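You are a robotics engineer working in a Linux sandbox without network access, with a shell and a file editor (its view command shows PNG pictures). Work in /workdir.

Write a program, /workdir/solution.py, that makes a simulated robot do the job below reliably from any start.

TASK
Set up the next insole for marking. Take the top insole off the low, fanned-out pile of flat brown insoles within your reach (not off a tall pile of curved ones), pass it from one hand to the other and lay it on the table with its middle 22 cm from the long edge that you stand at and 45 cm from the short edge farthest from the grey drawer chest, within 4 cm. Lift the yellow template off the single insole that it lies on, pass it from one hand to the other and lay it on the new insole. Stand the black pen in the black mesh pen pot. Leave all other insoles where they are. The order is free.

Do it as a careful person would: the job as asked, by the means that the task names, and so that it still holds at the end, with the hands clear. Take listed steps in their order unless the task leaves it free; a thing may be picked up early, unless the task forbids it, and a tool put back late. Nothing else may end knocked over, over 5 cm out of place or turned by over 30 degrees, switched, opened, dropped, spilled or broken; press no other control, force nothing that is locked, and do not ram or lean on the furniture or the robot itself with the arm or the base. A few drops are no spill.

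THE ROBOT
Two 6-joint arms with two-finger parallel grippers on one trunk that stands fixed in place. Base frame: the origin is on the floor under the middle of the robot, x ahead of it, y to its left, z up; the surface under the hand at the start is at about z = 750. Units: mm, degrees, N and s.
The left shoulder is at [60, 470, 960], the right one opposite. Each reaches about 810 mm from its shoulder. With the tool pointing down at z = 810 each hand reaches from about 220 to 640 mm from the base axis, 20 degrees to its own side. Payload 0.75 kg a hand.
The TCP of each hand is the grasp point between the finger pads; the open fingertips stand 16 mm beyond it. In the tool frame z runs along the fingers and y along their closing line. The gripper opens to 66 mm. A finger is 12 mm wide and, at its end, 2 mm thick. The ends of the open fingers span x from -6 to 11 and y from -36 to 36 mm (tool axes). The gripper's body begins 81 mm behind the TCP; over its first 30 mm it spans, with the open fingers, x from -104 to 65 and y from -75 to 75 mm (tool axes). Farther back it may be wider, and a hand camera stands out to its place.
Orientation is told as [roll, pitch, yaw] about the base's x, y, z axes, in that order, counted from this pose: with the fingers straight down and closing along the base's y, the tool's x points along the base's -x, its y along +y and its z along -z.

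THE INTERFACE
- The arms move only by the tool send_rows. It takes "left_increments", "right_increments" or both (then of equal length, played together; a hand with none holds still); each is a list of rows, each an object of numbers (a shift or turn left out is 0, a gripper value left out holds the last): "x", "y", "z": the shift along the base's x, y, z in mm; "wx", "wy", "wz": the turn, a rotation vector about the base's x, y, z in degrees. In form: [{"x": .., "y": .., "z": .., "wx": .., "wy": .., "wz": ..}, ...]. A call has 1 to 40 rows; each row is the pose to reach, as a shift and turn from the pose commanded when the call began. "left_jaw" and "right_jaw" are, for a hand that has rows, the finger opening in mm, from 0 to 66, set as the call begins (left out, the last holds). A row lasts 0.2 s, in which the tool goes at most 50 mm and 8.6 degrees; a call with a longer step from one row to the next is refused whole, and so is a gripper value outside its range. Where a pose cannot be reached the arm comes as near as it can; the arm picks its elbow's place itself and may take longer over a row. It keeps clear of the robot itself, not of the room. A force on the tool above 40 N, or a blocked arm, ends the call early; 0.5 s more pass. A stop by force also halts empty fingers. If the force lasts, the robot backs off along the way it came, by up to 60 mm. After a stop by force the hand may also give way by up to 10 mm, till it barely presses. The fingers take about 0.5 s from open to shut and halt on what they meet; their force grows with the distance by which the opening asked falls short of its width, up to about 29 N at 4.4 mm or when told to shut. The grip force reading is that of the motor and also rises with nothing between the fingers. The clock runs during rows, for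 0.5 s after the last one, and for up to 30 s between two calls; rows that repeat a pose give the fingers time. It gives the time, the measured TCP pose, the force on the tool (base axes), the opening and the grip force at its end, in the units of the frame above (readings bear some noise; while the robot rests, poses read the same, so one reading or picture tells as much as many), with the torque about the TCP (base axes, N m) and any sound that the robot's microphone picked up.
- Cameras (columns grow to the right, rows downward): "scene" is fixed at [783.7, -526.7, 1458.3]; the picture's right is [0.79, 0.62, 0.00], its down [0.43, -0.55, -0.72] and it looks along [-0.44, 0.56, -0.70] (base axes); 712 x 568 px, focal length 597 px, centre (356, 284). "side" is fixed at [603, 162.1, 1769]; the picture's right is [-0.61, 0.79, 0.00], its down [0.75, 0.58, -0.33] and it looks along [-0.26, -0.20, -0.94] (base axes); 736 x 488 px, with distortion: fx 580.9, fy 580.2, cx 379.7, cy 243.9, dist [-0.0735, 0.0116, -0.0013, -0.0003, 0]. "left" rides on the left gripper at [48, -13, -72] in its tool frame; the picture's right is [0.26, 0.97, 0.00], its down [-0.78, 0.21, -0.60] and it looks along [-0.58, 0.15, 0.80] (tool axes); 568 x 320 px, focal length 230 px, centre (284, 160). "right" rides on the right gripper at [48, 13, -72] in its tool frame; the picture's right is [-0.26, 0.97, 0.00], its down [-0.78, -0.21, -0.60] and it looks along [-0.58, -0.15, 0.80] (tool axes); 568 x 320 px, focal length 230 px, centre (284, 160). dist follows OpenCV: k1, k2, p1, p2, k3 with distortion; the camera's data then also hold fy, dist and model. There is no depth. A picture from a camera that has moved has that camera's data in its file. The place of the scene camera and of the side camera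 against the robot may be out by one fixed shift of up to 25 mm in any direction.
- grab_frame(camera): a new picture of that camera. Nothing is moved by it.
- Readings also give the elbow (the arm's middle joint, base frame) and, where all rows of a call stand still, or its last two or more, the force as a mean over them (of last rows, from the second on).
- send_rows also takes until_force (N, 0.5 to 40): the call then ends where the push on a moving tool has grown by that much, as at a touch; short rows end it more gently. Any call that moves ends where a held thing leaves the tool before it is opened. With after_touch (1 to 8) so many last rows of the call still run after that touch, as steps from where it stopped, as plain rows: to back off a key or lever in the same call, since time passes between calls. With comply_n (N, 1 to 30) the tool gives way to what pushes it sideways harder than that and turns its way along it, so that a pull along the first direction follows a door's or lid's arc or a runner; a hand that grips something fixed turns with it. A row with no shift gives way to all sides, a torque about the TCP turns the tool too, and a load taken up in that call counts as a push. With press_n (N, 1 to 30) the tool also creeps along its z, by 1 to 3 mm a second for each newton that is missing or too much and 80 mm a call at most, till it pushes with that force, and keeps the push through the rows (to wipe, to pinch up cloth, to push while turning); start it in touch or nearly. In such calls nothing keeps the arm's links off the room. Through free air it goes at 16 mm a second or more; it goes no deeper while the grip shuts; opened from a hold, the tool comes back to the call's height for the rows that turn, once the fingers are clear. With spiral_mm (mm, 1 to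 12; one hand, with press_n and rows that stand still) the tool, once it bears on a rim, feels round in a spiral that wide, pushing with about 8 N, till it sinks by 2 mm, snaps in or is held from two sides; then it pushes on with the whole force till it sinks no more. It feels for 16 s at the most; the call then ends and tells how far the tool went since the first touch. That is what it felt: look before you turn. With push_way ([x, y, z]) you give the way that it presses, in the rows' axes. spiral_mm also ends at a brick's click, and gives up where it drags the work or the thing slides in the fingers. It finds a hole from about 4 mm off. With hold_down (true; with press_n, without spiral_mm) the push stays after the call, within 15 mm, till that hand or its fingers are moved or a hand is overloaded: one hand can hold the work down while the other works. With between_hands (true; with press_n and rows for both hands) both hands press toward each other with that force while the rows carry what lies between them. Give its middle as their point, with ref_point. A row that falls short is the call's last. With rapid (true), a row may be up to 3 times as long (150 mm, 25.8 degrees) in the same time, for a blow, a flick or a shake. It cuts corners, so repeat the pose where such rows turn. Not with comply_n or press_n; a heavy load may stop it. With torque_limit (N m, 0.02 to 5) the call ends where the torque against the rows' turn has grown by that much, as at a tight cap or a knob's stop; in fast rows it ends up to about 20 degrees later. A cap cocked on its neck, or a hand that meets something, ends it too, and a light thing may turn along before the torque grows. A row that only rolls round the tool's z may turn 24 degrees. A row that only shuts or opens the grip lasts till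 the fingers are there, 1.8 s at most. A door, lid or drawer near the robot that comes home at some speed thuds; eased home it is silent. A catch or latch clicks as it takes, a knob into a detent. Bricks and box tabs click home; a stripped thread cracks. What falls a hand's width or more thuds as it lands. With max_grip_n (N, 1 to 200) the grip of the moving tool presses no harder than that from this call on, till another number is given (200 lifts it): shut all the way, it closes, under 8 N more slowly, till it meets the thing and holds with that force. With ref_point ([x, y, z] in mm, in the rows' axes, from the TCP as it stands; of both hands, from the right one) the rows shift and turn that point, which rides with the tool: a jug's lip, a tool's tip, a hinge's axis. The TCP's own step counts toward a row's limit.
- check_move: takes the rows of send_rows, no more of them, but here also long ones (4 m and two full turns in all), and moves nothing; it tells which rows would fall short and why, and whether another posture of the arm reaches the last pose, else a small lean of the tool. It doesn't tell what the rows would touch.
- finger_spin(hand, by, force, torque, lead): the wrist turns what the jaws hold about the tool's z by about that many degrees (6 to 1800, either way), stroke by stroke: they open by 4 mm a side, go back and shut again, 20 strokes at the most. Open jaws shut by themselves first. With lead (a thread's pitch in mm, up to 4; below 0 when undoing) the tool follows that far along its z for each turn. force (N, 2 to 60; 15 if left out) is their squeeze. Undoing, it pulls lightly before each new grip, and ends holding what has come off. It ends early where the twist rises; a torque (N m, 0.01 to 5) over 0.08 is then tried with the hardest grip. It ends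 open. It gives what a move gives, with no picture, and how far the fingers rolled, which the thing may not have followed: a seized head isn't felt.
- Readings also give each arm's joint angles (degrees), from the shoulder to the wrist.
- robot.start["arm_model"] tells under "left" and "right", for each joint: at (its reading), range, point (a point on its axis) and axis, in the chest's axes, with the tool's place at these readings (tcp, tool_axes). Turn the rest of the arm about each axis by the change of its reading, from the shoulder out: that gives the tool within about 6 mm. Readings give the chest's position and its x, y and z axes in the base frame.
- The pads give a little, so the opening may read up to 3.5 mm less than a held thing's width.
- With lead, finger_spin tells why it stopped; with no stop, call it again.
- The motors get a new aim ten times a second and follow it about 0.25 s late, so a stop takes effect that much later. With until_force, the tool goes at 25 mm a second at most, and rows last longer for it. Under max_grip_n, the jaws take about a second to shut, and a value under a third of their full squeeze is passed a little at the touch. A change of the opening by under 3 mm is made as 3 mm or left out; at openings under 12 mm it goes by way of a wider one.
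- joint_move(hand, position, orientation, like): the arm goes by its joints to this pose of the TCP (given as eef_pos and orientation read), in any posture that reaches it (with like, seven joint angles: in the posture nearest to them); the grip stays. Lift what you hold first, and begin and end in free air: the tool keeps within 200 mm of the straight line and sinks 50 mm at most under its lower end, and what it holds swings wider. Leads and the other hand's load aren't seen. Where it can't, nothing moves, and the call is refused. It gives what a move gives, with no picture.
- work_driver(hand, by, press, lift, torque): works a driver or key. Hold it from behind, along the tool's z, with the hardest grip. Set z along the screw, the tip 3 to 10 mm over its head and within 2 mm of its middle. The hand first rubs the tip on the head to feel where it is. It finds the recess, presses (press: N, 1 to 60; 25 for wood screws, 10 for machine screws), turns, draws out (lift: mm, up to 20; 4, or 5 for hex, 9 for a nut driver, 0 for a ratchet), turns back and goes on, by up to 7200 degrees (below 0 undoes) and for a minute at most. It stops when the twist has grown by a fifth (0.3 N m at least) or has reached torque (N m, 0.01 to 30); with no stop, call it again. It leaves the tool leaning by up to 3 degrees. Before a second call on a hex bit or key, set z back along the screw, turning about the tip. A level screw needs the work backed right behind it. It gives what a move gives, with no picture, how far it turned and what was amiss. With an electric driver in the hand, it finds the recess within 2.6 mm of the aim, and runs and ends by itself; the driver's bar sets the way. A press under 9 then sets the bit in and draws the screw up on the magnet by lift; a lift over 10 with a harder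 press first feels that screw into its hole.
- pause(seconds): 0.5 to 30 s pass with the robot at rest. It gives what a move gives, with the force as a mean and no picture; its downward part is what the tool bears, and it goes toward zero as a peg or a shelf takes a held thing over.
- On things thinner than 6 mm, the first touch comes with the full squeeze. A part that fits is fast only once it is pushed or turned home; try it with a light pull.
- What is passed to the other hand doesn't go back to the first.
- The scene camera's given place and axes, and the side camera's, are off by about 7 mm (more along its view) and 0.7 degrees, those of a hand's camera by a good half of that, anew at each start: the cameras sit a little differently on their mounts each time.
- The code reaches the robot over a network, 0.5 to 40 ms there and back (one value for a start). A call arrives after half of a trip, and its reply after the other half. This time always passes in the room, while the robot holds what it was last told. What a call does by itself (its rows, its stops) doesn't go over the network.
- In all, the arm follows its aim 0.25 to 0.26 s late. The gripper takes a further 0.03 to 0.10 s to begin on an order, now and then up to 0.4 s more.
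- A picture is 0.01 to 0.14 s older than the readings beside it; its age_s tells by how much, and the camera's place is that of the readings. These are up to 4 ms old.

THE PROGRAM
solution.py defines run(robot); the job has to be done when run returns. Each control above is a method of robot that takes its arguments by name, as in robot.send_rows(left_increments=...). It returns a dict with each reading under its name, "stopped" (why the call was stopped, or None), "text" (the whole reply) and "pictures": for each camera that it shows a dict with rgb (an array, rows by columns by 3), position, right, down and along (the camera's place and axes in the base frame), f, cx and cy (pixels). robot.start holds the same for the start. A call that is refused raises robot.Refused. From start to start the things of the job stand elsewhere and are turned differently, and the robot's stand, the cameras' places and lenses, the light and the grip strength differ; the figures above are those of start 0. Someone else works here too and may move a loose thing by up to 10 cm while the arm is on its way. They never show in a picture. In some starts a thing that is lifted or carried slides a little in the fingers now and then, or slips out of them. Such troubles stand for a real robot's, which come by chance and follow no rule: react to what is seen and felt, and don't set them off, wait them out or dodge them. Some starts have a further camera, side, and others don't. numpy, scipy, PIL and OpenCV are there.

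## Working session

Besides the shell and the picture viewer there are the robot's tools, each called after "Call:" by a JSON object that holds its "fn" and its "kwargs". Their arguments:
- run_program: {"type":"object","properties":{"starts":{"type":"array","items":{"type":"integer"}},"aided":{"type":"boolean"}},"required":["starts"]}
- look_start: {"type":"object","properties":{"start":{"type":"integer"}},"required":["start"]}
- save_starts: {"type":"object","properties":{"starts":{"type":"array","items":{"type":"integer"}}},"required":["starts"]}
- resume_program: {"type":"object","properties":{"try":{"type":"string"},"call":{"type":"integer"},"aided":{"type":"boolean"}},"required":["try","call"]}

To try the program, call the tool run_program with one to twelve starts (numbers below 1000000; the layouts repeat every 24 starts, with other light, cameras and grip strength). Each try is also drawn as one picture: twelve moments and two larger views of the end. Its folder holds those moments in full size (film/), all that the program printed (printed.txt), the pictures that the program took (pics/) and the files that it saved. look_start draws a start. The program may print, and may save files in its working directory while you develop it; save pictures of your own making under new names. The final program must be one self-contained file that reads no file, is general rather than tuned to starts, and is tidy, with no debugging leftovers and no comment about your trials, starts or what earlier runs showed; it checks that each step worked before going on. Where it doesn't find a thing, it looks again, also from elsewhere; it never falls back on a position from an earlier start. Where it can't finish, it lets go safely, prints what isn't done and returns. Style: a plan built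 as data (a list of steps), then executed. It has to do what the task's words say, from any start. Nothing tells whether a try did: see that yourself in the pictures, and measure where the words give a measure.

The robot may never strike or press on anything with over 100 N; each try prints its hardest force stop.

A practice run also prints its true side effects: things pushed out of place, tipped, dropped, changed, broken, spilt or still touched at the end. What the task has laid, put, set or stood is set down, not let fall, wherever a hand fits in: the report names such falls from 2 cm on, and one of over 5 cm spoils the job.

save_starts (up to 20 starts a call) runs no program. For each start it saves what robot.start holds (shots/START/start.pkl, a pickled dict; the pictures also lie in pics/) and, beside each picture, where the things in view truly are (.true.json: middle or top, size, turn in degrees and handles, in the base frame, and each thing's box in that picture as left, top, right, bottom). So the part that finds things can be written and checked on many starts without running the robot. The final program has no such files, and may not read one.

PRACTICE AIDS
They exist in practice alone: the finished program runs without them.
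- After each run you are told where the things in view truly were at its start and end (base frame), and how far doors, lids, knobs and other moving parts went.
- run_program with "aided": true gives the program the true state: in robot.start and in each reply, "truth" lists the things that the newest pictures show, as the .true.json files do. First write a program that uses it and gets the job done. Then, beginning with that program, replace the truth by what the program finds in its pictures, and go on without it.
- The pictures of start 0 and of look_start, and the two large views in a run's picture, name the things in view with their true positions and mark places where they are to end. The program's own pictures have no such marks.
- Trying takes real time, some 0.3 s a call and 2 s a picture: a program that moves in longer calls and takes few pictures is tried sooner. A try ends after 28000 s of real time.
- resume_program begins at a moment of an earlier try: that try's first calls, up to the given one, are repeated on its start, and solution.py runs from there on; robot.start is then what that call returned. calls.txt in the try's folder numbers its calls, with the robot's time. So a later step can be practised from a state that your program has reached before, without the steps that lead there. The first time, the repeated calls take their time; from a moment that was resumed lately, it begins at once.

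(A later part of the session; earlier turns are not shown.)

```bash
cd /workdir/dev && ls -la && wc -l p*.py && cat build.sh
```

```text
total 337484
drwxr-xr-x 2 agent agent      4096 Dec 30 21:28 .
drwxr-xr-x 8 agent agent      4096 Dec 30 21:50 ..
-rw-r--r-- 1 agent agent      3996 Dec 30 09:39 ba.py
-rw-r--r-- 1 agent agent       660 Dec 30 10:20 ba2.py
-rw-r--r-- 1 agent agent      1177 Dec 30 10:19 ba3.py
-rwxr-xr-x 1 agent agent       200 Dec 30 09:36 build.sh
-rw-r--r-- 1 agent agent       572 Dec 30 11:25 c1.py
-rw-r--r-- 1 agent agent 161444644 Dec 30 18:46 cal.pkl
-rw-r--r-- 1 agent agent       611 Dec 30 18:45 cal1.py
-rw-r--r-- 1 agent agent      2303 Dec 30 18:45 cal2.py
-rw-r--r-- 1 agent agent      2435 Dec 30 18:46 cal3.py
-rw-r--r-- 1 agent agent      3324 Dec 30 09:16 calib.py
-rw-r--r-- 1 agent agent      1995 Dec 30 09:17 calib2.py
-rw-r--r-- 1 agent agent  94139686 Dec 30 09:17 cams.pkl
-rw-r--r-- 1 agent agent  89242319 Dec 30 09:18 cams2.pkl
-rw-r--r-- 1 agent agent      1942 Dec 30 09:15 common.py
-rw-r--r-- 1 agent agent       362 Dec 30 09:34 conv.py
-rw-r--r-- 1 agent agent      4745 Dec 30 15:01 dbg.py
-rw-r--r-- 1 agent agent       954 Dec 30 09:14 e1.py
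-rw-r--r-- 1 agent agent      1510 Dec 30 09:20 e2.py
-rw-r--r-- 1 agent agent      1372 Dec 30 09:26 e3.py
-rw-r--r-- 1 agent agent     63033 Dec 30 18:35 final_031.py
-rw-r--r-- 1 agent agent      3023 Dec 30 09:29 fingers.py
-rw-r--r-- 1 agent agent      1026 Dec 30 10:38 g1.py
-rw-r--r-- 1 agent agent       381 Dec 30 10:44 g2.py
-rw-r--r-- 1 agent agent       579 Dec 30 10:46 g3.py
-rw-r--r-- 1 agent agent       922 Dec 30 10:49 g4.py
-rw-r--r-- 1 agent agent       867 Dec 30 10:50 g5.py
-rw-r--r-- 1 agent agent       888 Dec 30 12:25 h1.py
-rw-r--r-- 1 agent agent      1639 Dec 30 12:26 h2.py
-rw-r--r-- 1 agent agent       915 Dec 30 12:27 h3.py
-rw-r--r-- 1 agent agent      2310 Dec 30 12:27 h4.py
-rw-r--r-- 1 agent agent      3137 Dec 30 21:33 inj.py
-rw-r--r-- 1 agent agent     78426 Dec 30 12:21 j1.pkl
-rw-r--r-- 1 agent agent      1574 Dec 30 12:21 j1.py
-rw-r--r-- 1 agent agent     23166 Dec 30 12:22 j2.pkl
-rw-r--r-- 1 agent agent      2642 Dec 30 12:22 j2.py
-rw-r--r-- 1 agent agent      1225 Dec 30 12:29 j3.py
-rw-r--r-- 1 agent agent       113 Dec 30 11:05 k1.py
-rw-r--r-- 1 agent agent      2429 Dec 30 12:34 k2.py
-rw-r--r-- 1 agent agent      1509 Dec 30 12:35 k3.py
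-rw-r--r-- 1 agent agent       943 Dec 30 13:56 k4.py
-rw-r--r-- 1 agent agent       651 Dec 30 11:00 l1.py
-rwxr-xr-x 1 agent agent       206 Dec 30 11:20 lg.sh
-rw-r--r-- 1 agent agent       271 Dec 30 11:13 m1.py
-rw-r--r-- 1 agent agent       744 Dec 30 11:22 m2.py
-rw-r--r-- 1 agent agent       636 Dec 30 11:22 m3.py
-rw-r--r-- 1 agent agent      1547 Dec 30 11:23 m4.py
-rw-r--r-- 1 agent agent       958 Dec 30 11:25 mix.py
-rw-r--r-- 1 agent agent      3042 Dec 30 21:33 mkinj.py
-rw-r--r-- 1 agent agent      9860 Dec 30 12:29 old4.txt
-rw-r--r-- 1 agent agent     11476 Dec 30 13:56 old4b.txt
-rw-r--r-- 1 agent agent     19734 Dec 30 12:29 old5.txt
-rw-r--r-- 1 agent agent     26243 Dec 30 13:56 old5b.txt
-rw-r--r-- 1 agent agent     30196 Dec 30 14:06 old5c.txt
-rw-r--r-- 1 agent agent      1048 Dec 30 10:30 old_pen1.txt
-rw-r--r-- 1 agent agent      2683 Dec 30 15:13 p1_geometry.py
-rw-r--r-- 1 agent agent      6348 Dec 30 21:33 p2_picture.py
-rw-r--r-- 1 agent agent      7141 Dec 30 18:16 p3_shape.py
-rw-r--r-- 1 agent agent      4750 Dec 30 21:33 p3b_models.py
-rw-r--r-- 1 agent agent     11839 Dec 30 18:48 p4_arm.py
-rw-r--r-- 1 agent agent     31421 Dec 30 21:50 p5_job.py
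-rw-r--r-- 1 agent agent      1023 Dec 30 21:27 pile1.py
-rw-r--r-- 1 agent agent      1831 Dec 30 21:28 pile2.py
-rw-r--r-- 1 agent agent      2133 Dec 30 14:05 q1.py
-rw-r--r-- 1 agent agent       655 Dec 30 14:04 q2.py
-rw-r--r-- 1 agent agent       650 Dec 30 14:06 q3.py
-rw-r--r-- 1 agent agent       703 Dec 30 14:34 q4.py
-rw-r--r-- 1 agent agent      1418 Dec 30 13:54 r1.py
-rw-r--r-- 1 agent agent       599 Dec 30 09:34 rt.py
-rw-r--r-- 1 agent agent     60978 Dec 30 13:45 run020.py
-rw-r--r-- 1 agent agent       902 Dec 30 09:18 shape1.py
-rw-r--r-- 1 agent agent      2235 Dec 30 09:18 shape2.py
-rw-r--r-- 1 agent agent      5124 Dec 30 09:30 shapefit.py
-rw-r--r-- 1 agent agent      3405 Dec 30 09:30 shapes.pkl
-rw-r--r-- 1 agent agent       972 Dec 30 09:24 shelf.py
-rw-r--r-- 1 agent agent       980 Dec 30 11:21 show.py
-rw-r--r-- 1 agent agent       479 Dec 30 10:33 showv.py
-rw-r--r-- 1 agent agent      1057 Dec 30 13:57 sm.py
-rw-r--r-- 1 agent agent       953 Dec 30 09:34 t1.py
-rw-r--r-- 1 agent agent       920 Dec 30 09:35 t2.py
-rw-r--r-- 1 agent agent       315 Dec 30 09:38 t3.py
-rw-r--r-- 1 agent agent       397 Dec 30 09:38 t4.py
-rw-r--r-- 1 agent agent       676 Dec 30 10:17 t5.py
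-rw-r--r-- 1 agent agent       374 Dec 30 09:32 v1.py
-rw-r--r-- 1 agent agent       509 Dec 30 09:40 x0.py
-rw-r--r-- 1 agent agent      3071 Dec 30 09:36 x1.py
-rw-r--r-- 1 agent agent      2949 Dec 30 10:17 x2.py
-rw-r--r-- 1 agent agent       869 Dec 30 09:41 x3.py
-rw-r--r-- 1 agent agent      1282 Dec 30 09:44 x4.py
-rw-r--r-- 1 agent agent       521 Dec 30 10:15 x5.py
-rw-r--r-- 1 agent agent      2637 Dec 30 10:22 x6.py
-rw-r--r-- 1 agent agent      2079 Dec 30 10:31 x7.py
-rw-r--r-- 1 agent agent      2949 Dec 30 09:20 xlib.py
-rw-r--r-- 1 agent agent       607 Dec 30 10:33 z1.py
-rw-r--r-- 1 agent agent       888 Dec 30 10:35 z2.py
  102 p1_geometry.py
  141 p2_picture.py
  113 p3_shape.py
   79 p3b_models.py
  222 p4_arm.py
  623 p5_job.py
   21 pile1.py
   31 pile2.py
 1332 total
#!/bin/bash
cd /workdir/dev
if [ "$1" = final ]; then cat p[0-9]*.py > ../solution.py; else cat p[0-9]*.py $1 dbg.py > ../solution.py; fi
python3 -m py_compile ../solution.py && rm -rf ../__pycache__
```

```bash
cd /workdir/dev && cat p4_arm.py
```

```text
# ---------------------------------------------------------------- the arms

DOWN = turned(y=180)
UPPER_ARM, FOREARM, HAND, ELBOW_SET = 305.9, 300.0, 199.7, 11.25
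JOINT_LIMITS = np.array([(-175, -104, 2, -170, -105, -170), (175, 70, 178, 170, 124, 170)])
FRICTION = np.array([0.13, 1.2, 0.33, 0.08, 0.11, 0.05])
JOINT_ERRORS = np.array([1.5, 2.0, 3.5, 3.5, 5.0, 3.5])
TIP = np.array([4.5, 0.0, 16.0])


class Linkage:
    """The kinematics of one arm."""

    def __init__(self, name):
        self.side = 1 if name == "left" else -1
        self.shoulder = np.array([60.0, 470.0 * self.side, 960.0])
        self.home = level(self.shoulder, -15 * self.side) @ shifted(270, 0, 40) @ DOWN

    def forward(self, angles):
        swing, lift, elbow, roll, bend, twist = angles
        return (pose(self.shoulder, (0, 0, -self.side * swing)) @ turned(y=lift + ELBOW_SET) @ shifted(z=UPPER_ARM)
                @ turned(y=elbow - ELBOW_SET) @ pose((0, 0, FOREARM), (0, 0, -self.side * roll)) @ turned(y=bend)
                @ pose((0, 0, HAND), (0, 0, -self.side * twist)))

    def slopes(self, angles, carried=np.eye(4)):
        """The shift and turn that one degree of each joint gives to a frame that the tool carries."""
        start = self.forward(angles) @ carried
        ends = [self.forward(angles + step) @ carried for step in 0.01 * np.eye(6)]
        return np.array([difference(start, end) for end in ends]).T / 0.01

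    def wrist(self, frame):
        return apply(frame, (0, 0, -HAND)) - self.shoulder

    def angles(self, frame):
        """The joint angles for a pose of the tool, with the elbow up and the wrist bent forward."""
        wrist = self.wrist(frame)
        span = np.clip(length(wrist), 50, UPPER_ARM + FOREARM - 0.01)
        azimuth, slope = np.degrees(np.arctan2([wrist[1], length(wrist[:2])], [wrist[0], wrist[2]]))
        upper, lower = (np.degrees(np.arccos((a * a + span * span - b * b) / (2 * a * span)))
                        for a, b in ((UPPER_ARM, FOREARM), (FOREARM, UPPER_ARM)))
        rest = inverse(turned(z=azimuth) @ turned(y=slope + lower)) @ frame
        roll, twist = -self.side * np.degrees(np.arctan2([rest[1, 2], rest[2, 1]], [rest[0, 2], -rest[2, 0]]))
        return np.array([-self.side * azimuth, slope - upper - ELBOW_SET, upper + lower + ELBOW_SET,
                         roll, np.degrees(np.arccos(np.clip(rest[2, 2], -1, 1))), twist])

    def room(self, frame):
        """By how many mm or degrees this pose stays clear of the arm's limits; below 0 it is out of reach."""
        angles = self.angles(frame)
        return min(598 - length(self.wrist(frame)), (angles - JOINT_LIMITS[0]).min(), (JOINT_LIMITS[1] - angles).min())

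    def ease(self, frame):
        """The same for the range in which the arm moves well: not stretched, and with its wrist bent."""
        angles = self.angles(frame)
        return min(self.room(frame) - 8, 568 - length(self.wrist(frame)), 2 * (angles[4] - 20))


class Trouble(Exception):
    """A step did not come out as it should."""


def finger_lines(opening):
    """For each finger, the corners of its outline as the hand's camera sees it, in the tool frame."""
    corners = np.array([(14.15, 12.3, -8.5), (9.5, 0.3, 16.45), (-0.4, 0.0, 15.5), (-9.5, 2.5, -9.5)])
    return [(corners + (0, opening / 2, 0)) * (1, side, 1) for side in (1, -1)]


class Arm(Linkage):
    """One arm with its gripper and its camera."""

    def __init__(self, robot, name):
        super().__init__(name)
        self.robot, self.name = robot, name
        self.read(robot.start)
        self.forget_command()
        # The joints' readings are out by a skew, which mostly turns the tool and hardly shifts it where it works.
        lever = self.slopes(self.angles(self.home @ shifted(-200, 0, 150)))[:3]
        self.skew, self.doubt = np.zeros(6), np.linalg.inv(np.diag(JOINT_ERRORS ** -2) + lever.T @ lever / 4)
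        self.told_mount = inverse(self.told) @ camera_pose(robot.start["pictures"][name])
        self.mount, self.mount_share = self.told_mount, 0.0
        self.calibrate(Picture(robot.start["pictures"][name]))

    @property
    def pose(self):
        """Where the tool is: as the motors tell it, corrected by the skew."""
        return self.forward(self.angles(self.told) + self.skew)

    def trim(self, seen, true, spread):
        """Learns the skew from a thing seen whose pose is known to within a spread; gives the corrected sight."""
        carried, error = inverse(self.pose) @ seen, difference(seen, true)
        slopes = self.slopes(self.angles(self.told) + self.skew, carried)
        self.doubt += np.diag((0.12 * JOINT_ERRORS) ** 2) * (0.2, 0.1, 0.1, 0.3, 0.3, 1)
        weights = np.linalg.inv(slopes @ self.doubt @ slopes.T + np.diag(np.square(spread)))
        if error @ weights @ error < 25:
            gain = self.doubt @ slopes.T @ weights
            self.skew, self.doubt = self.skew + gain @ error, self.doubt - gain @ slopes @ self.doubt
        return self.pose @ carried

    def read(self, reply):
        roll, pitch, yaw = reply[f"{self.name}_orientation"]
        self.told = level(reply[f"{self.name}_eef_pos"], yaw) @ turned(y=pitch) @ turned(x=roll) @ DOWN
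        self.opening, self.upthrust = reply[f"{self.name}_opening"], reply[f"{self.name}_force"][2]

    def forget_command(self):
        self.command, self.lead, self.pressing = self.angles(self.told), np.zeros(6), False

    def send(self, steps, jaw=None):
        options = {} if jaw is None else {f"{self.name}_jaw": float(jaw)}
        options[f"{self.name}_increments"] = [dict(zip(("x", "y", "z", "wx", "wy", "wz"), map(float, step)))
                                              for step in steps]
        reply = self.robot.send_rows(**options)
        self.read(reply)
        if reply["stopped"]:
            self.forget_command()
            raise Trouble(f"the {self.name} arm was stopped: {reply['stopped']}")

    def play(self, commands, jaw=None):
        """Sends the way from the first of these sets of joint angles through the others, and rests at its end."""
        path = [self.forward(commands[0])]
        for command in commands[1:]:
            start, way = path[-1], difference(path[-1], self.forward(command))
            count = int(max(length(way[:3]) / 48, length(way[3:]) / 8)) + 1
            path += [moved(start, way * k / count) for k in range(1, count + 1)]
        path += path[-1:] * 2
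        for first in range(0, len(path) - 1, 40):
            self.send([difference(path[first], frame) for frame in path[first + 1:first + 41]], jaw)
        self.command = commands[-1]

    def move(self, target, pace=30.0, jaw=None):
        """Goes straight to a pose, pace mm a row. Each joint is led by as much as its friction holds it back."""
        start, angles = self.pose, self.angles(self.told)
        if self.room(target) < min(self.room(start), 0) - 6:
            raise Trouble(f"the {self.name} hand cannot reach that far")
        lag = np.clip(self.command - angles, -FRICTION, FRICTION)
        lead = np.clip(self.lead, lag - 0.8, lag + 0.8)
        commands, way = [self.command if self.pressing else angles + lead], difference(start, target)
        count = int(np.ceil(max(length(way[:3]) / pace, length(way[3:]) / min(5.0, pace / 4), 1)))
        for row in range(1, count + 1):
            wanted = self.angles(moved(start, way * row / count)) - self.skew
            turning = np.abs(wanted - angles) > 0.04
            lead = np.where(turning, FRICTION * np.sign(wanted - angles), lead)
            if row == 1:
                commands.append(angles + lead)
            angles = np.where(turning, wanted, angles)
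            commands.append(angles + lead)
        self.play(commands, jaw)
        self.lead, self.pressing = lead, False
        if not self.is_at(target, 40):
            raise Trouble(f"the {self.name} hand has not got where it was sent")

    def is_at(self, target, within):
        error = difference(self.pose, target)
        return length(error[:3]) < within and length(error[3:]) < 0.5 + 0.4 * within

    def settle(self, target, within, pace=30.0):
        """Goes to a pose and corrects until the readings agree with it."""
        for _ in range(3):
            if not self.is_at(target, within):
                self.move(target, pace)

    def touch_down(self, depth, step=4.0):
        """Sinks in steps till the tool is held up or has sunk by depth, and eases off; tells if it was held up."""
        top = self.told[2, 3]
        self.move(raised(self.pose, -min(step, depth)), 5)
        sunk, unloaded = [0, top - self.told[2, 3]], self.upthrust
        while (rest := depth - sunk[-1]) > 0.7:
            stalled = len(sunk) > 2 and sunk[-1] - sunk[-3] < 0.7 * step
            resisted = sunk[-1] - sunk[-2] < 0.6 * step and self.upthrust > unloaded + 5.5
            if stalled or resisted:
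                break
            self.pressing = True
            self.play([self.command, self.angles(raised(self.forward(self.command), -min(step, rest + 0.5)))])
            sunk.append(top - self.told[2, 3])
        self.ease_off()
        return rest > 0.7

    def ease_off(self):
        """Takes the weight off what the tool has touched, without lifting the tool."""
        if self.pressing:
            angles = self.angles(self.told)
            self.lead = 0.4 * FRICTION * np.sign(self.angles(raised(self.told, 5)) - angles)
            self.play([self.command, angles + self.lead])
            self.pressing = False

    def set_jaw(self, opening):
        self.send([np.zeros(6)] * 8, opening)

    def look(self):
        """A picture from the hand's camera, with its true place on the hand and without the fingers."""
        picture = Picture(self.robot.grab_frame(camera=self.name)["pictures"][self.name])
        self.told = picture.pose @ inverse(self.told_mount)
        if self.mount_share < 0.95 and self.opening > 60:
            self.calibrate(picture)
        picture.pose = self.pose @ self.mount
        for back, heel, toe, front in finger_lines(self.opening):
            corners = [heel + 2.9 * (back - heel), heel, toe, toe + 3.4 * (front - toe)]
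            hull = cv2.convexHull(picture.project(apply(self.pose, corners)).round().astype(np.int32))
            cv2.fillConvexPoly(picture.usable, hull, 0)
            cv2.polylines(picture.usable, [hull], True, 0, 5)
        return picture

    def calibrate(self, picture):
        """Finds how the camera sits on the hand from where the dark fingers show against a lighter ground."""
        points, tangents = [], []
        for side, corners in zip((-1, 1), finger_lines(self.opening)):
            for start, end in zip(corners, corners[1:]):
                points += [start + (end - start) * share for share in np.linspace(0.1, 0.9, 10)]
                tangents += [side * unit(end - start)] * 10
        points = np.array(points)
        for depth, aside in itertools.product((0, -12, 12), ((0, 0), (6, 6), (6, -6), (-6, 6), (-6, -6))):
            frame = shifted(*depth * picture.pose[:3, 2]) @ self.told @ shifted(*aside)
            for reach in (30, 20, 14, 8, 4, 3, 2, 2):
                pixels = picture.project(apply(frame, points))
                along = unit(picture.project(apply(frame, points + tangents)) - pixels)
                normals = np.c_[along[:, 1], -along[:, 0]]
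                gaps, clarity = find_edges(picture, pixels, normals, reach, black)
                frame = adjusted(picture, frame, self.told, (6, 6, 6, 0.25, 0.25, 0.25), points, normals, gaps,
                                 clarity * trust(gaps, 2 * reach))
            share = np.mean((clarity > 0.3) & (np.abs(gaps) < 1))
            if share > self.mount_share:
                self.mount, self.mount_share = inverse(frame) @ picture.pose, share
```

```bash
cd /workdir/dev && sed -n 1,330p p5_job.py
```

```text
# ---------------------------------------------------------------- the job

TABLE = 750.0
MARKING_PLACE = (220.0, -450.0, 0.0)
SHELF_FRONT, SHELF_TOP = 180.0, 833.0
SAFE_HEIGHT = TABLE + 165
ANY = 999.0


def grip(x, y, z, lean=0.0, roll=0.0):
    """The tool's pose in a thing's frame: fingertips at this point, pointing forward by lean and aside by roll."""
    return shifted(x, y, z) @ turned(x=roll) @ turned(y=-lean) @ DOWN @ shifted(*-TIP)


def box(*spans):
    axes = [np.linspace(low, high, int((high - low) / 30) + 2) for low, high in spans]
    return np.stack(np.meshgrid(*axes), -1).reshape(-1, 3)


GRIPPER_BODY = np.vstack([box((-20, 20), (-45, 45), (-60, -30)), box((-30, 26), (-78, 78), (-100, -68)),
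                          box((45, 67), (-24, 24), (-95, -73)), box((-108, -55), (-22, 22), (-140, -92)),
                          box((-40, 40), (-40, 40), (-220, -100))])


def choose(options, room_of, purpose):
    """The first option that leaves room enough, or else the one that comes nearest to it."""
    best, most = None, -22
    for option in options:
        room = room_of(option)
        if room >= 0:
            return option
        if room > most:
            best, most = option, room
    if best is None:
        raise Trouble(f"there is no way to {purpose}")
    return best


# Where the fingertips go in a piece's frame, how deep they may and how deep they must get, and the hand's leans.
Pinch = namedtuple("Pinch", "x y lowest highest leans roll", defaults=[0])


@dataclass(eq=False)
class Thing:
    """A thing of the job: how to look for it and to hold it, and what is known of it."""
    name: str
    outline: Outline
    heights: tuple          # at which it may lie, the likeliest first
    reach: float            # from the shoulder, within which it is looked for
    view: np.ndarray        # the tool's pose, in its frame, for a good look
    enough: float           # the share of its outline that proves it found
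    plumb: float = ANY      # how nearly level it lies
    width: float = 0.0      # where the fingers take it
    held: tuple = ()        # the least and the most that the fingers open when they have it
    pinches: tuple = ()     # how it is picked up before it has changed hands, and after
    heel: tuple = ()        # where it is taken from the other hand
    frame: np.ndarray = None
    origin: np.ndarray = None
    in_hand: np.ndarray = None
    holder: Arm = None
    mishaps: int = 0        # since it was last gripped
    passed: bool = False
    set_down: bool = False
    placed: bool = False

    def fit(self, picture, guess, shift=6.0, turn=1.5):
        squeeze = np.clip(self.holder.opening / self.width, 0.5, 1) if self.holder and self.outline is INSOLE else 1
        return self.outline.scaled((squeeze ** -0.11, squeeze, 1)).fit(picture, guess, shift, turn)

    def guesses(self, outline, picture, lead, radius):
        matches = [match for height in self.heights
                   for match in outline.search(picture, np.r_[lead[:2, 3], height], radius, 2)]
        return [frame for frame, _ in sorted(matches, key=lambda match: -match[1])[:3]]

    def best_match(self, picture, lead):
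        """The pose near a lead at which the outline fits a picture best, and how well.

        An insole that lies askew on its pile hardly stands out by its colour, but it does by its light band."""
        guesses = [lead] + self.guesses(self.outline, picture, lead, 140)
        if self.width:
            guesses += [guess @ turned(z=180) for guess in guesses[:2]]
        matches = [self.fit(picture, guess, 15, 4) for guess in guesses]
        if self.outline is INSOLE and max(share for _, share in matches) < 0.85:
            matches += [self.fit(picture, guess, 15, 4) for guess in self.guesses(INSOLE_BAND, picture, lead, 100)]
        return max(matches, key=lambda match: match[1])


class Job:
    def __init__(self, robot):
        self.robot = robot
        self.left, self.right = Arm(robot, "left"), Arm(robot, "right")
        self.insole = Thing("insole", INSOLE, (790, 770, 810, 752), 640, grip(-95, 0, 150), 0.78, plumb=1.0,
                            width=61.5, held=(28, 48), heel=(-98, -1, -3),
                            pinches=(Pinch(-50, -2.5, 3, 6.3, [-5], 7.5),
                                     Pinch(-50, -2.5, 1, 7, [28, 36, 45, 15], 7.5)))
        self.template = Thing("template", TEMPLATE, (752, 772), 640, grip(-90, 0, 150), 0.7,
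                              width=35, held=(25, 44), heel=(-89, 1, 1),
                              pinches=(Pinch(-22, 2.7, 3, 9, [-5]), Pinch(-22, 2.7, 3, 13, [45, 32, 20, 10])))
        self.pen = Thing("pen", PEN, (750,), 700, grip(-85, 0, 150), 0.72, width=10, held=(4, 14))
        self.pot = Thing("pen pot", POT, (750,), 850, grip(-25, 0, 220), 0.5, plumb=1.2)
        self.corner = Thing("table's corner", CORNER, (750,), 640, grip(-10, -80, 170), 0.6, plumb=1.2)
        self.loose = self.pen, self.insole, self.template
        self.goal, self.pot_top = None, TABLE + POT_HEIGHT

    # ------------------------------------------------------------ choosing ways

    def pot_gap(self, points):
        if self.pot.frame is None:
            return np.inf
        beside = length(points[:, :2] - self.pot.frame[:2, 3]) - POT_RADIUS
        return np.maximum(beside, points[:, 2] - self.pot_top).min()

    def clearance(self, frame):
        """How far the gripper's body is from the table, the robot's shelf and the pen pot."""
        x, _, z = (points := apply(frame, GRIPPER_BODY)).T
        return min(z.min() - TABLE, np.maximum(x - SHELF_FRONT, z - SHELF_TOP).min(), self.pot_gap(points))

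    def room(self, arm, path):
        """The least room, in mm or degrees, that the arm has to spare on a way through these poses."""
        frames = path[:1]
        for start, end in zip(path, path[1:]):
            way = difference(start, end)
            count = int(max(length(way[:3]) / 30, length(way[3:]) / 12)) + 1
            frames += [moved(start, way * k / count) for k in range(1, count + 1)]
        if np.abs(np.diff([arm.angles(frame) for frame in frames], axis=0)).max(initial=0) > 90:
            return -ANY
        return min(min(arm.ease(frame), 2 * (self.clearance(frame) - 12)) for frame in frames)

    def room_for(self, thing, spot, gap=25):
        """The room that there is to lay a held thing on a spot, leaving this gap to the pen pot."""
        return min(self.room(thing.holder, [raised(spot, 4) @ inverse(thing.in_hand)]),
                   self.pot_gap(apply(spot, thing.outline.points)) - gap)

    def travel(self, arm, target, jaw=None):
        """Goes to a pose in free air, by a detour if the straight way is tight."""
        start = arm.pose
        ample = min(self.room(arm, [start]), self.room(arm, [target]), 0) - 6
        detours = ([], [raised(start, 60)], [raised(start, 60), raised(target, 60)], [arm.home])
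        for stop in max(detours, key=lambda stops: min(self.room(arm, [start, *stops, target]), ample)):
            arm.move(stop)
        arm.move(target, jaw=jaw)

    def park(self, arm):
        if not arm.is_at(arm.home, 25):
            self.travel(arm, arm.home)

    # ------------------------------------------------------------ finding things

    def check_camera(self, arm):
        """Shows the hand's camera its fingers against the table, till it is known how the camera sits."""
        for azimuth, radius in ((-45, 480), (-30, 520), (-60, 480), (-15, 450)):
            if arm.mount_share < 0.8:
                self.travel(arm, level(arm.shoulder, azimuth * arm.side) @ shifted(radius) @ DOWN, jaw=66)
                arm.look()
        if arm.mount_share < 0.65:
            raise Trouble(f"the {arm.name} camera does not show both fingers")

    def fixed_picture(self, name):
        return Picture(self.robot.grab_frame(camera=name)["pictures"][name])

    def leads(self, arm, thing):
        """Places to look for a thing: where it was last seen, where the fixed cameras show it, then all in reach."""
        if thing.frame is not None:
            yield thing.frame
        self.park(arm)
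        pictures = [self.fixed_picture(name) for name in ("side", "scene") if name in self.robot.start["pictures"]]
        heights = thing.heights[:1] if thing.origin is None else thing.heights
        found = [match for picture in pictures for height in heights
                 for match in thing.outline.search(picture, np.r_[arm.shoulder[:2], height], thing.reach, 3)]
        seen = []
        for frame, _ in sorted(found, key=lambda match: -match[1]):
            if len(seen) < 5 and all(apart(frame, other) > 50 for other in seen):
                seen.append(frame)
                yield frame
        for radius, azimuth in itertools.product((400, 600), (-55, -30, -5)):
            yield level(np.r_[arm.shoulder[:2], TABLE], azimuth * arm.side) @ shifted(radius)

    def vantage(self, arm, thing, frame):
        """A pose from which the hand's camera shows a thing well."""
        x, y = frame[:2, 3] - arm.shoulder[:2]
        azimuth = np.degrees(np.arctan2(y, x))
        along = wrapped(2 * (heading(frame) - azimuth)) / 2
        twist = wrapped(heading(arm.pose @ DOWN) - azimuth) if thing is self.pot else along
        views = (level(frame[:3, 3], azimuth) @ turned(y=-lean) @ turned(z=turn) @ thing.view
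                 for turn in (twist, 0) for lean in range(0, 51, 10))
        return choose((raised(view, max(0, SAFE_HEIGHT - view[2, 3])) for view in views),
                      lambda view: self.room(arm, [view]), f"look at the {thing.name}")

    def note(self, arm, thing, seen):
        """Takes a sight of a thing for its pose; one that lies level also tells how the hand is tilted."""
        thing.frame = arm.trim(seen, levelled(seen), (ANY, ANY, ANY, thing.plumb, thing.plumb, ANY))

    def find(self, arm, thing):
        """Looks at one lead after another, till a close look shows the thing."""
        if thing.holder:
            return
        self.park(self.left if arm is self.right else self.right)
        for lead in self.leads(arm, thing):
            for _ in range(3):
                try:
                    view = self.vantage(arm, thing, lead)
                except Trouble:
                    break
                self.travel(arm, view)
                frame, share = thing.best_match(arm.look(), lead)
                if share < 0.65 * thing.enough:
                    break
                if share > thing.enough and apart(frame, lead) < 45:
                    return self.note(arm, thing, frame)
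                lead = frame
        raise Trouble(f"the {thing.name} is not to be seen")

    def track(self, arm, thing, shift=6.0, turn=1.5):
        """Takes a new look at a thing that should be where it was last seen; gives the fingertips in its frame."""
        frame, share = thing.fit(arm.look(), thing.frame, shift, turn)
        if share < 0.3:
            raise Trouble(f"the {thing.name} is not where it was")
        thing.frame = frame
        return inverse(frame) @ arm.pose @ shifted(*TIP)

    def approach(self, arm, thing, relative, within, pace=30.0, turn=1.5):
        """Brings the hand to a pose in a thing's frame, by looking and correcting."""
        for _ in range(4):
            arm.move(thing.frame @ relative, pace)
            tips = self.track(arm, thing, 6, turn)
            if arm.is_at(thing.frame @ relative, within):
                break
        return tips

    def find_goal(self):
        """Measures the marking place off from the table's near corner on the left, along the table's edges."""
        if self.goal is not None:
            return
        arm, corner = self.left, self.corner
        self.park(self.right)
        self.check_camera(arm)
        self.find(arm, corner)
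        overview = self.fixed_picture("scene")
        for guess, _ in CORNER.search(overview, np.r_[corner.frame[:2, 3], TABLE], 70, 1):
            edges, share = CORNER.refined(overview, guess, guess, (10, 10, 1, 0.2, 0.2, 4), (6, 4, 3, 2, 2))
            if share > 0.45:
                true = level(corner.frame[:3, 3], heading(edges))
                corner.frame = arm.trim(corner.frame, true, (ANY, ANY, ANY, ANY, ANY, 0.5))
        eye = (arm.pose @ arm.mount)[:3, 3]
        ray = corner.frame[:3, 3] - eye
        self.goal = level(eye + ray * (TABLE - eye[2]) / ray[2], heading(corner.frame)) @ shifted(*MARKING_PLACE)

    # ------------------------------------------------------------ holding things

    def shut_on(self, arm, thing):
        arm.set_jaw(0)
        if not thing.held[0] < arm.opening < thing.held[1]:
            raise Trouble(f"the {arm.name} hand has not got the {thing.name} alone")
        thing.holder, thing.in_hand = arm, inverse(arm.pose) @ thing.frame
        thing.mishaps, thing.set_down = 0, False
        if thing.origin is None:
            thing.origin = thing.frame

    def check_hold(self, thing):
        if thing.holder.opening < 0.3 * thing.width:
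            raise Trouble(f"the {thing.name} has slipped out")
        thing.frame = thing.holder.pose @ thing.in_hand

    def carry(self, thing, target, pace=30.0):
        thing.holder.move(target @ inverse(thing.in_hand), pace)
        self.check_hold(thing)

    def bring(self, thing, spot, height):
        """Lifts a held thing to a height over a spot first, then takes it there; over the pot if that is in the way."""
        start, end = raised(thing.frame, spot[2, 3] + height - thing.frame[2, 3]), raised(spot, height)
        way = [moved(start, difference(start, end) * k / 20) for k in range(21)]
        blocked = [k for k, frame in enumerate(way) if self.pot_gap(apply(frame, thing.outline.points)) < 12]
        rise = self.pot_top + 25 - end[2, 3] if blocked else 0
        self.carry(thing, raised(thing.frame, max(0, end[2, 3] + rise - 5 - thing.frame[2, 3])), 15)
        for stop in [raised(way[min(k + 2, 20)], rise) for k in blocked[-1:]] + [end]:
            self.travel(thing.holder, stop @ inverse(thing.in_hand))
            self.check_hold(thing)

    def regard(self, piece):
        """Looks how a held piece sits in the fingers, and tells by how much its toe has tipped down.

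        The hand is not to make up for much tipping: what the piece is set on levels it again."""
        arm = piece.holder
        picture = arm.look()
        hinge, expected = arm.pose @ shifted(*TIP) @ shifted(z=-7), arm.pose @ piece.in_hand

        def tipped(frame, angle):
            return hinge @ turned(y=angle) @ inverse(hinge) @ frame

        seen, share = max((piece.fit(picture, tipped(expected, angle), 5, 3) for angle in (0, 7, 14, 22, -7)),
                          key=lambda match: match[1])
        tip = difference(expected, seen)[3:] @ hinge[:3, 1]
        if share > 0.6:
            piece.frame, piece.in_hand = seen, inverse(arm.pose) @ tipped(seen, np.clip(tip, -2, 2) - tip)
        return tip if share > 0.45 else 20

    def withdraw(self, arm):
        """Draws the open fingers back along their length, then up."""
        arm.move(arm.pose @ shifted(z=-50), 8)
        arm.move(raised(arm.pose, max(60, SAFE_HEIGHT - 40 - arm.pose[2, 3])))

    def let_go(self, thing, depth):
        """Lowers a thing till something bears it, and leaves it there."""
        arm = thing.holder
        borne = arm.touch_down(depth)
        self.check_hold(thing)
        if not borne:
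            thing.mishaps += 1
            raise Trouble(f"nothing bears the {thing.name}")
        arm.set_jaw(min(66, thing.width + 35))
        thing.holder, thing.set_down = None, True
        self.withdraw(arm)

    # ------------------------------------------------------------ the pen

    def stances(self, hold):
        """The tool's poses in which a pen that is held like this stands in the pot."""
        x, y = self.pot.frame[:2, 3] - self.right.shoulder[:2]
        azimuth = np.degrees(np.arctan2(y, x))
        end = 0 if hold[0, 3] < 0 else 180
        for tilt, turn in itertools.product((10, 18, 25), (140, 130, 150, 115, 100, -140, -125, -110)):
            tip = level(self.pot.frame[:3, 3], azimuth + turn) @ shifted(0.45 * tilt, 0, 3)
            yield tip @ turned(y=90 - tilt) @ level((-PEN_LENGTH / 2, 0, -5), end) @ hold

    def room_in_pot(self, stance):
        return self.room(self.right, [raised(stance, 130), stance, stance @ shifted(z=-50)])

    def take_pen(self):
```

```bash
cd /workdir/dev && sed -n 330,630p p5_job.py
```

```text
    def take_pen(self):
        arm, pen = self.right, self.pen
        if pen.holder:
            return
        pen.frame = levelled(pen.frame)
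        holds = [turned(z=end) @ grip(-52, 0, 0, lean) for end in (0, 180) for lean in (15, 25, 5, -5)]
        hold = choose(holds, lambda hold: min(self.room(arm, [raised(pen.frame @ hold, 120), pen.frame @ hold]),
                                              max(map(self.room_in_pot, self.stances(hold)))), "take the pen")
        self.travel(arm, raised(pen.frame @ hold, 120))
        self.track(arm, pen, 6, 0.5)
        self.approach(arm, pen, raised(hold, 45), 6, turn=0.5)
        arm.move(pen.frame @ raised(hold, 14), 10, jaw=36)
        self.track(arm, pen, (3, 3, 3), 0.5)
        arm.move(pen.frame @ raised(hold, 6), 5)
        arm.touch_down(20)
        self.shut_on(arm, pen)
        self.carry(pen, raised(pen.frame, 25), 8)
        self.carry(pen, raised(pen.frame, 130))

    def poise_pen(self):
        """Sights the pot and brings the pen over it; gives the pose to go down to, and whether the pot shows."""
        arm, pen, pot = self.right, self.pen, self.pot
        stance = choose(self.stances(inverse(pen.in_hand)), self.room_in_pot, "reach into the pot")
        views = [raised(stance, 100) @ shifted(z=-back) @ turned(y=-pitch) for back in (140, 105) for pitch in (25, 15)]
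        self.travel(arm, choose(views, lambda view: self.room(arm, [view]), "look at the pen pot"))
        self.check_hold(pen)
        expected, (seen, share) = pot.frame, pot.best_match(arm.look(), pot.frame)
        if share < 0.4 or apart(seen, expected) > 40:
            raise Trouble("the pen pot is not where it was")
        self.note(arm, pot, seen)
        stance = shifted(*pot.frame[:2, 3] - expected[:2, 3]) @ stance
        entry = shifted(*-12 * unit(stance[:2, 2])) @ raised(stance, 120)
        arm.move(raised(entry, 15))
        arm.settle(entry, 4, 10)
        self.check_hold(pen)
        seen, share = pot.fit(arm.look(), pot.frame)
        return stance, share > 0.25 and apart(seen, pot.frame) < 15

    def stand_pen(self):
        """The fingers may hide the pot from above; then a second sight of it in the same place has to do."""
        stance, shown = self.poise_pen()
        if not shown:
            stance, _ = self.poise_pen()
        self.carry(self.pen, raised(stance, 14) @ self.pen.in_hand, 10)
        self.let_go(self.pen, 36)
        self.pot_top = TABLE + PEN_LENGTH + 30

    def check_pot(self):
        """Finds the pot and, once the pen has been moved, looks for the pen in it; if need be from a second place."""
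        arm, pen, pot = self.right, self.pen, self.pot
        self.find(arm, pot)
        if pen.holder or pen.origin is None:
            return
        back = -unit(arm.wrist(arm.pose) * (1, 1, 0))
        for view in (arm.pose, shifted(*70 * back) @ arm.pose):
            arm.settle(view, 10)
            picture = arm.look()
            pen.placed = pen_in_pot(picture, pot.fit(picture, pot.frame)[0]) > 0.16
            if pen.placed:
                break
        self.pot_top = TABLE + (PEN_LENGTH + 30 if pen.placed else POT_HEIGHT)

    # ------------------------------------------------------------ the insole and the template

    def hand_for(self, piece):
        return self.right if piece.passed else self.left

    def find_piece(self, piece):
        self.find(self.hand_for(piece), piece)

    def line_up(self, arm, piece, y):
        """Brings the fingertips to y in a piece's frame; by the shoulder's swing if it can, which sticks the least."""
        across = piece.frame[:3, 1]
        swing = unit(np.cross((0, 0, 1), arm.wrist(arm.pose)))
        way = swing / (swing @ across) if abs(swing @ across) > 0.5 else across
        for _ in range(4):
            tips = self.track(arm, piece)
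            if abs(y - tips[1, 3]) < 0.9:
                break
            arm.move(shifted(*way * (y - tips[1, 3])) @ arm.pose, 5)
        return inverse(piece.frame) @ arm.pose @ shifted(*TIP)

    def take(self, piece):
        """Pinches a piece by its edges. Where the fingers barely span it, one goes down first and leads the other."""
        if piece.holder:
            return
        arm, (x, y, lowest, highest, leans, roll) = self.hand_for(piece), piece.pinches[piece.passed]
        places = [piece.frame, self.goal] if piece.passed else [piece.frame]
        lean = choose(leans, lambda lean: min(self.room(arm, [place @ grip(x, y, 6, lean)]) for place in places),
                      f"take the {piece.name}")
        aside = y - 0.4 * roll
        self.travel(arm, piece.frame @ grip(x, aside, 55, lean, roll), jaw=min(66, piece.width + 16))
        self.track(arm, piece)
        tips = self.approach(arm, piece, grip(x, aside, 27, lean, roll), 5)
        for height, across in ((17, aside), (10 + 0.1 * max(lean, 0), y)):
            arm.move(raised(arm.pose, height - tips[2, 3]), 5)
            tips = self.line_up(arm, piece, across)
        if roll and piece.frame[2, 3] < TABLE + 15:
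            arm.move(piece.frame @ grip(x, y, 5, lean), 5)
            tips = self.track(arm, piece)
        ends = [(0, side * arm.opening / 2, 0) for side in (-1, 1)]
        for _ in range(2):
            arm.touch_down(apply(tips, ends)[:, 2].max() - lowest, 3)
            tips = self.track(arm, piece)
            if apply(tips, ends)[:, 2].max() < highest:
                break
        else:
            raise Trouble(f"a finger stands on the {piece.name}")
        self.shut_on(arm, piece)
        self.carry(piece, raised(piece.frame, 55), 8)

    def present(self, piece, hold):
        """Holds a piece out for the other hand. If it has tipped in the fingers, its toe is dabbed on the table."""
        giver, taker, height = self.left, self.right, TABLE + 63
        forward = max(self.goal[0, 3] - 140, SHELF_FRONT + 240)
        spots = [level((forward, self.goal[1, 3] + aside, height), yaw)
                 for aside in range(75, 300, 15) for yaw in (20, 10)]
        spot = choose(spots, lambda spot: min(self.room(giver, [spot @ inverse(piece.in_hand)]) - 8,
                                              self.room(taker, [spot @ hold @ shifted(z=-80), spot @ hold])),
                      f"pass the {piece.name}")
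        self.bring(piece, spot, max(8, piece.frame[2, 3] - height))
        for _ in range(3):
            giver.settle(spot @ inverse(piece.in_hand), 4)
            self.check_hold(piece)
            if self.regard(piece) < 5.5:
                return
            self.carry(piece, raised(spot, TABLE + 15 - height) @ turned(y=7.5), 8)
            self.carry(piece, spot, 8)
        raise Trouble(f"the {piece.name} hangs askew in the left hand")

    def hand_over(self, piece):
        if piece.passed:
            return
        giver, taker, hold = self.left, self.right, grip(*piece.heel, 45)
        self.present(piece, hold)
        taker.move(shifted(-20, -70, 40) @ piece.frame @ hold @ shifted(z=-90), jaw=66)
        taker.move(raised(piece.frame @ hold @ shifted(z=-80), 10))
        seen, share = piece.fit(taker.look(), piece.frame, 12, 3)
        if share < 0.45:
            raise Trouble(f"the {piece.name} is not in the left hand")
        piece.frame = taker.trim(seen, piece.frame, (10, 8, 6, 2.5, 2.5, 3))
        if piece is self.insole:
            # Squeezed, it seems to hang lower on its left than it does; the hand is not to copy that.
            hold = grip(*piece.heel, 45, roll=max(0, -1.5 - np.degrees(piece.frame[2, 1])))
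        self.approach(taker, piece, hold @ shifted(z=-28), 6, turn=0.7)
        self.approach(taker, piece, hold, 5, 8, turn=0.2)
        self.shut_on(taker, piece)
        piece.passed = True
        giver.set_jaw(66)
        giver.move(shifted(5, 0, 25) @ giver.pose, 6)
        giver.move(shifted(10, 60, 80) @ giver.pose)
        self.park(giver)

    def hover(self, piece, spots):
        """Brings a piece over the first of these spots that there is room on, with its toe clear; gives that spot."""
        height = 50 + 3.5 * max(self.regard(piece) - 3, 0)
        spot = choose(spots, lambda spot: self.room_for(piece, spot), f"lay the {piece.name} down")
        self.bring(piece, spot, height)
        return spot

    def lower(self, piece, spot):
        self.carry(piece, raised(spot, 25), 10)
        self.regard(piece)
        self.carry(piece, raised(spot, 12), 6)
        self.let_go(piece, 32)

    def lay_insole(self):
        spots = [self.goal @ level((x, y, 0), yaw) for x, y in ((4, 2), (4, 15), (-8, 2))
                 for yaw in (5, 12, -5, 20, -15, 30, -30, 45, 60, 75)]
        self.lower(self.insole, self.hover(self.insole, spots))

    def lay_template(self):
        """Held by its heel, the template leaves the insole in view for a last look; held elsewhere, it hides it."""
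        insole, template = self.insole, self.template
        spot = self.hover(template, [raised(levelled(insole.frame), 5)])
        if inverse(template.in_hand)[0, 3] < -65:
            seen, share = insole.fit(self.right.look(), insole.frame, 10, 2)
            insole.placed = share > 0.4 and apart(seen, insole.frame) < 25
            if not insole.placed:
                raise Trouble("the insole is not where it was laid")
            spot = level(np.r_[seen[:2, 3], spot[2, 3]], heading(seen))
        self.lower(template, spot)

    def check_insole(self):
        insole = self.insole
        self.find_piece(insole)
        insole.placed = insole.set_down and apart(insole.frame, self.goal) < 25

    def check_template(self):
        """Looks for the insole round the template's edges, and whether both are on the marking place."""
        insole, template = self.insole, self.template
        self.find(self.right, template)
        seen, share = insole.fit(self.right.look(), raised(template.frame, -3), 8, 3)
        covered = share > 0.4 and apart(seen, template.frame) < 18
        insole.placed = template.placed = covered and apart(seen, self.goal) < 30
        if not covered:
            raise Trouble("the template does not lie squarely on the insole")
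        insole.frame = seen
        if not insole.placed:
            raise Trouble("the insole has been moved, with the template on it")

    # ------------------------------------------------------------ after trouble

    def recover(self):
        """Notes what has been lost, lifts what is still held, and takes each empty hand out of the way."""
        for arm in (self.right, self.left):
            with contextlib.suppress(Trouble, self.robot.Refused):
                arm.ease_off()
                arm.set_jaw(None)
                thing = next((thing for thing in self.loose if thing.holder is arm), None)
                if thing and arm.opening > 0.3 * thing.width:
                    thing.mishaps += 1
                    lowest = apply(arm.pose @ thing.in_hand, thing.outline.points)[:, 2].min()
                    clear = TABLE + (POT_HEIGHT + 30 if thing is self.pen else 50)
                    self.carry(thing, raised(arm.pose @ thing.in_hand, max(0, clear - lowest)), 10)
                    continue
                if thing:
                    below = levelled(arm.pose @ thing.in_hand)
                    thing.frame, thing.holder = raised(below, TABLE - below[2, 3]), None
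                arm.set_jaw(66)
                if arm.pose[2, 3] < SAFE_HEIGHT - 20:
                    self.withdraw(arm)
                self.park(arm)

    def put_aside(self, thing):
        """Sets a held thing down: where it came from if it has not changed hands, or else well off to the right."""
        anchor = self.goal if thing.passed else level(thing.origin[:3, 3], 0)
        spare = [anchor @ level((x, y, 0), yaw) for y in range(-240, -451, -70) for x in (-70, 0, 70, 140)
                 for yaw in (0, -25, 25)]
        spots = [thing.origin] * (not thing.passed) + spare * (thing.holder is self.right)
        spot = choose(spots, lambda spot: self.room_for(thing, spot, 75), f"put the {thing.name} down")
        self.bring(thing, spot, 60)
        self.carry(thing, raised(spot, 20), 10)
        self.let_go(thing, 45)

    def free_hands(self, wanted=None):
        """Sets down what is held, but for the wanted thing until it has given trouble twice."""
        for thing in self.loose:
            if thing.holder and (thing is not wanted or thing.mishaps > 1):
                self.put_aside(thing)

    def uncover_insole(self):
        """Takes the template away if it has been laid on or near the marking place."""
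        template = self.template
        if template.passed and not template.holder and apart(template.frame, self.goal) < 180:
            self.find_piece(template)
            self.take(template)


# ---------------------------------------------------------------- the plan

Part = namedtuple("Part", "aim thing needs steps")
ATTEMPTS = 6


def make_plan(job):
    """The parts of the job, each with its steps. When a part is repeated, a step that is done already does nothing."""
    left, right, pen, insole, template = job.left, job.right, job.pen, job.insole, job.template
    return [
        Part("stand the pen in the pot", pen, [], [
            (job.free_hands, pen), (job.park, left), (job.check_camera, right), (job.check_pot,),
            (job.find, right, pen), (job.take_pen,), (job.stand_pen,), (job.check_pot,)]),
        Part("lay the insole on the marking place", insole, [], [
            (job.uncover_insole,), (job.free_hands, insole), (job.find_goal,), (job.check_insole,),
            (job.take, insole), (job.hand_over, insole), (job.lay_insole,), (job.check_insole,)]),
        Part("lay the template on the insole", template, [insole], [
            (job.free_hands, template), (job.find_piece, template), (job.take, template),
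            (job.hand_over, template), (job.lay_template,), (job.check_pot,), (job.check_template,)])]


def run(robot):
    """Works at the first part that is not seen to hold, again and again; a later check may reopen an earlier part."""
    job = Job(robot)
    plan, attempts = make_plan(job), Counter()

    def is_due(part):
        return not part.thing.placed and attempts[part.aim] < ATTEMPTS and all(thing.placed for thing in part.needs)

    while part := next(filter(is_due, plan), None):
        attempts[part.aim] += 1
        try:
            for action, *arguments in part.steps:
                if not part.thing.placed:
                    action(*arguments)
        except (Trouble, robot.Refused) as trouble:
            print(f"Trying to {part.aim}: {trouble}")
            job.recover()
    undone = [part.aim for part in plan if not part.thing.placed]
    for _ in range(3):
        if any(thing.holder for thing in job.loose):
            with contextlib.suppress(Trouble, robot.Refused):
                job.free_hands()
            job.recover()
    print("Not done: " + "; ".join(undone) if undone else "All done.")
```

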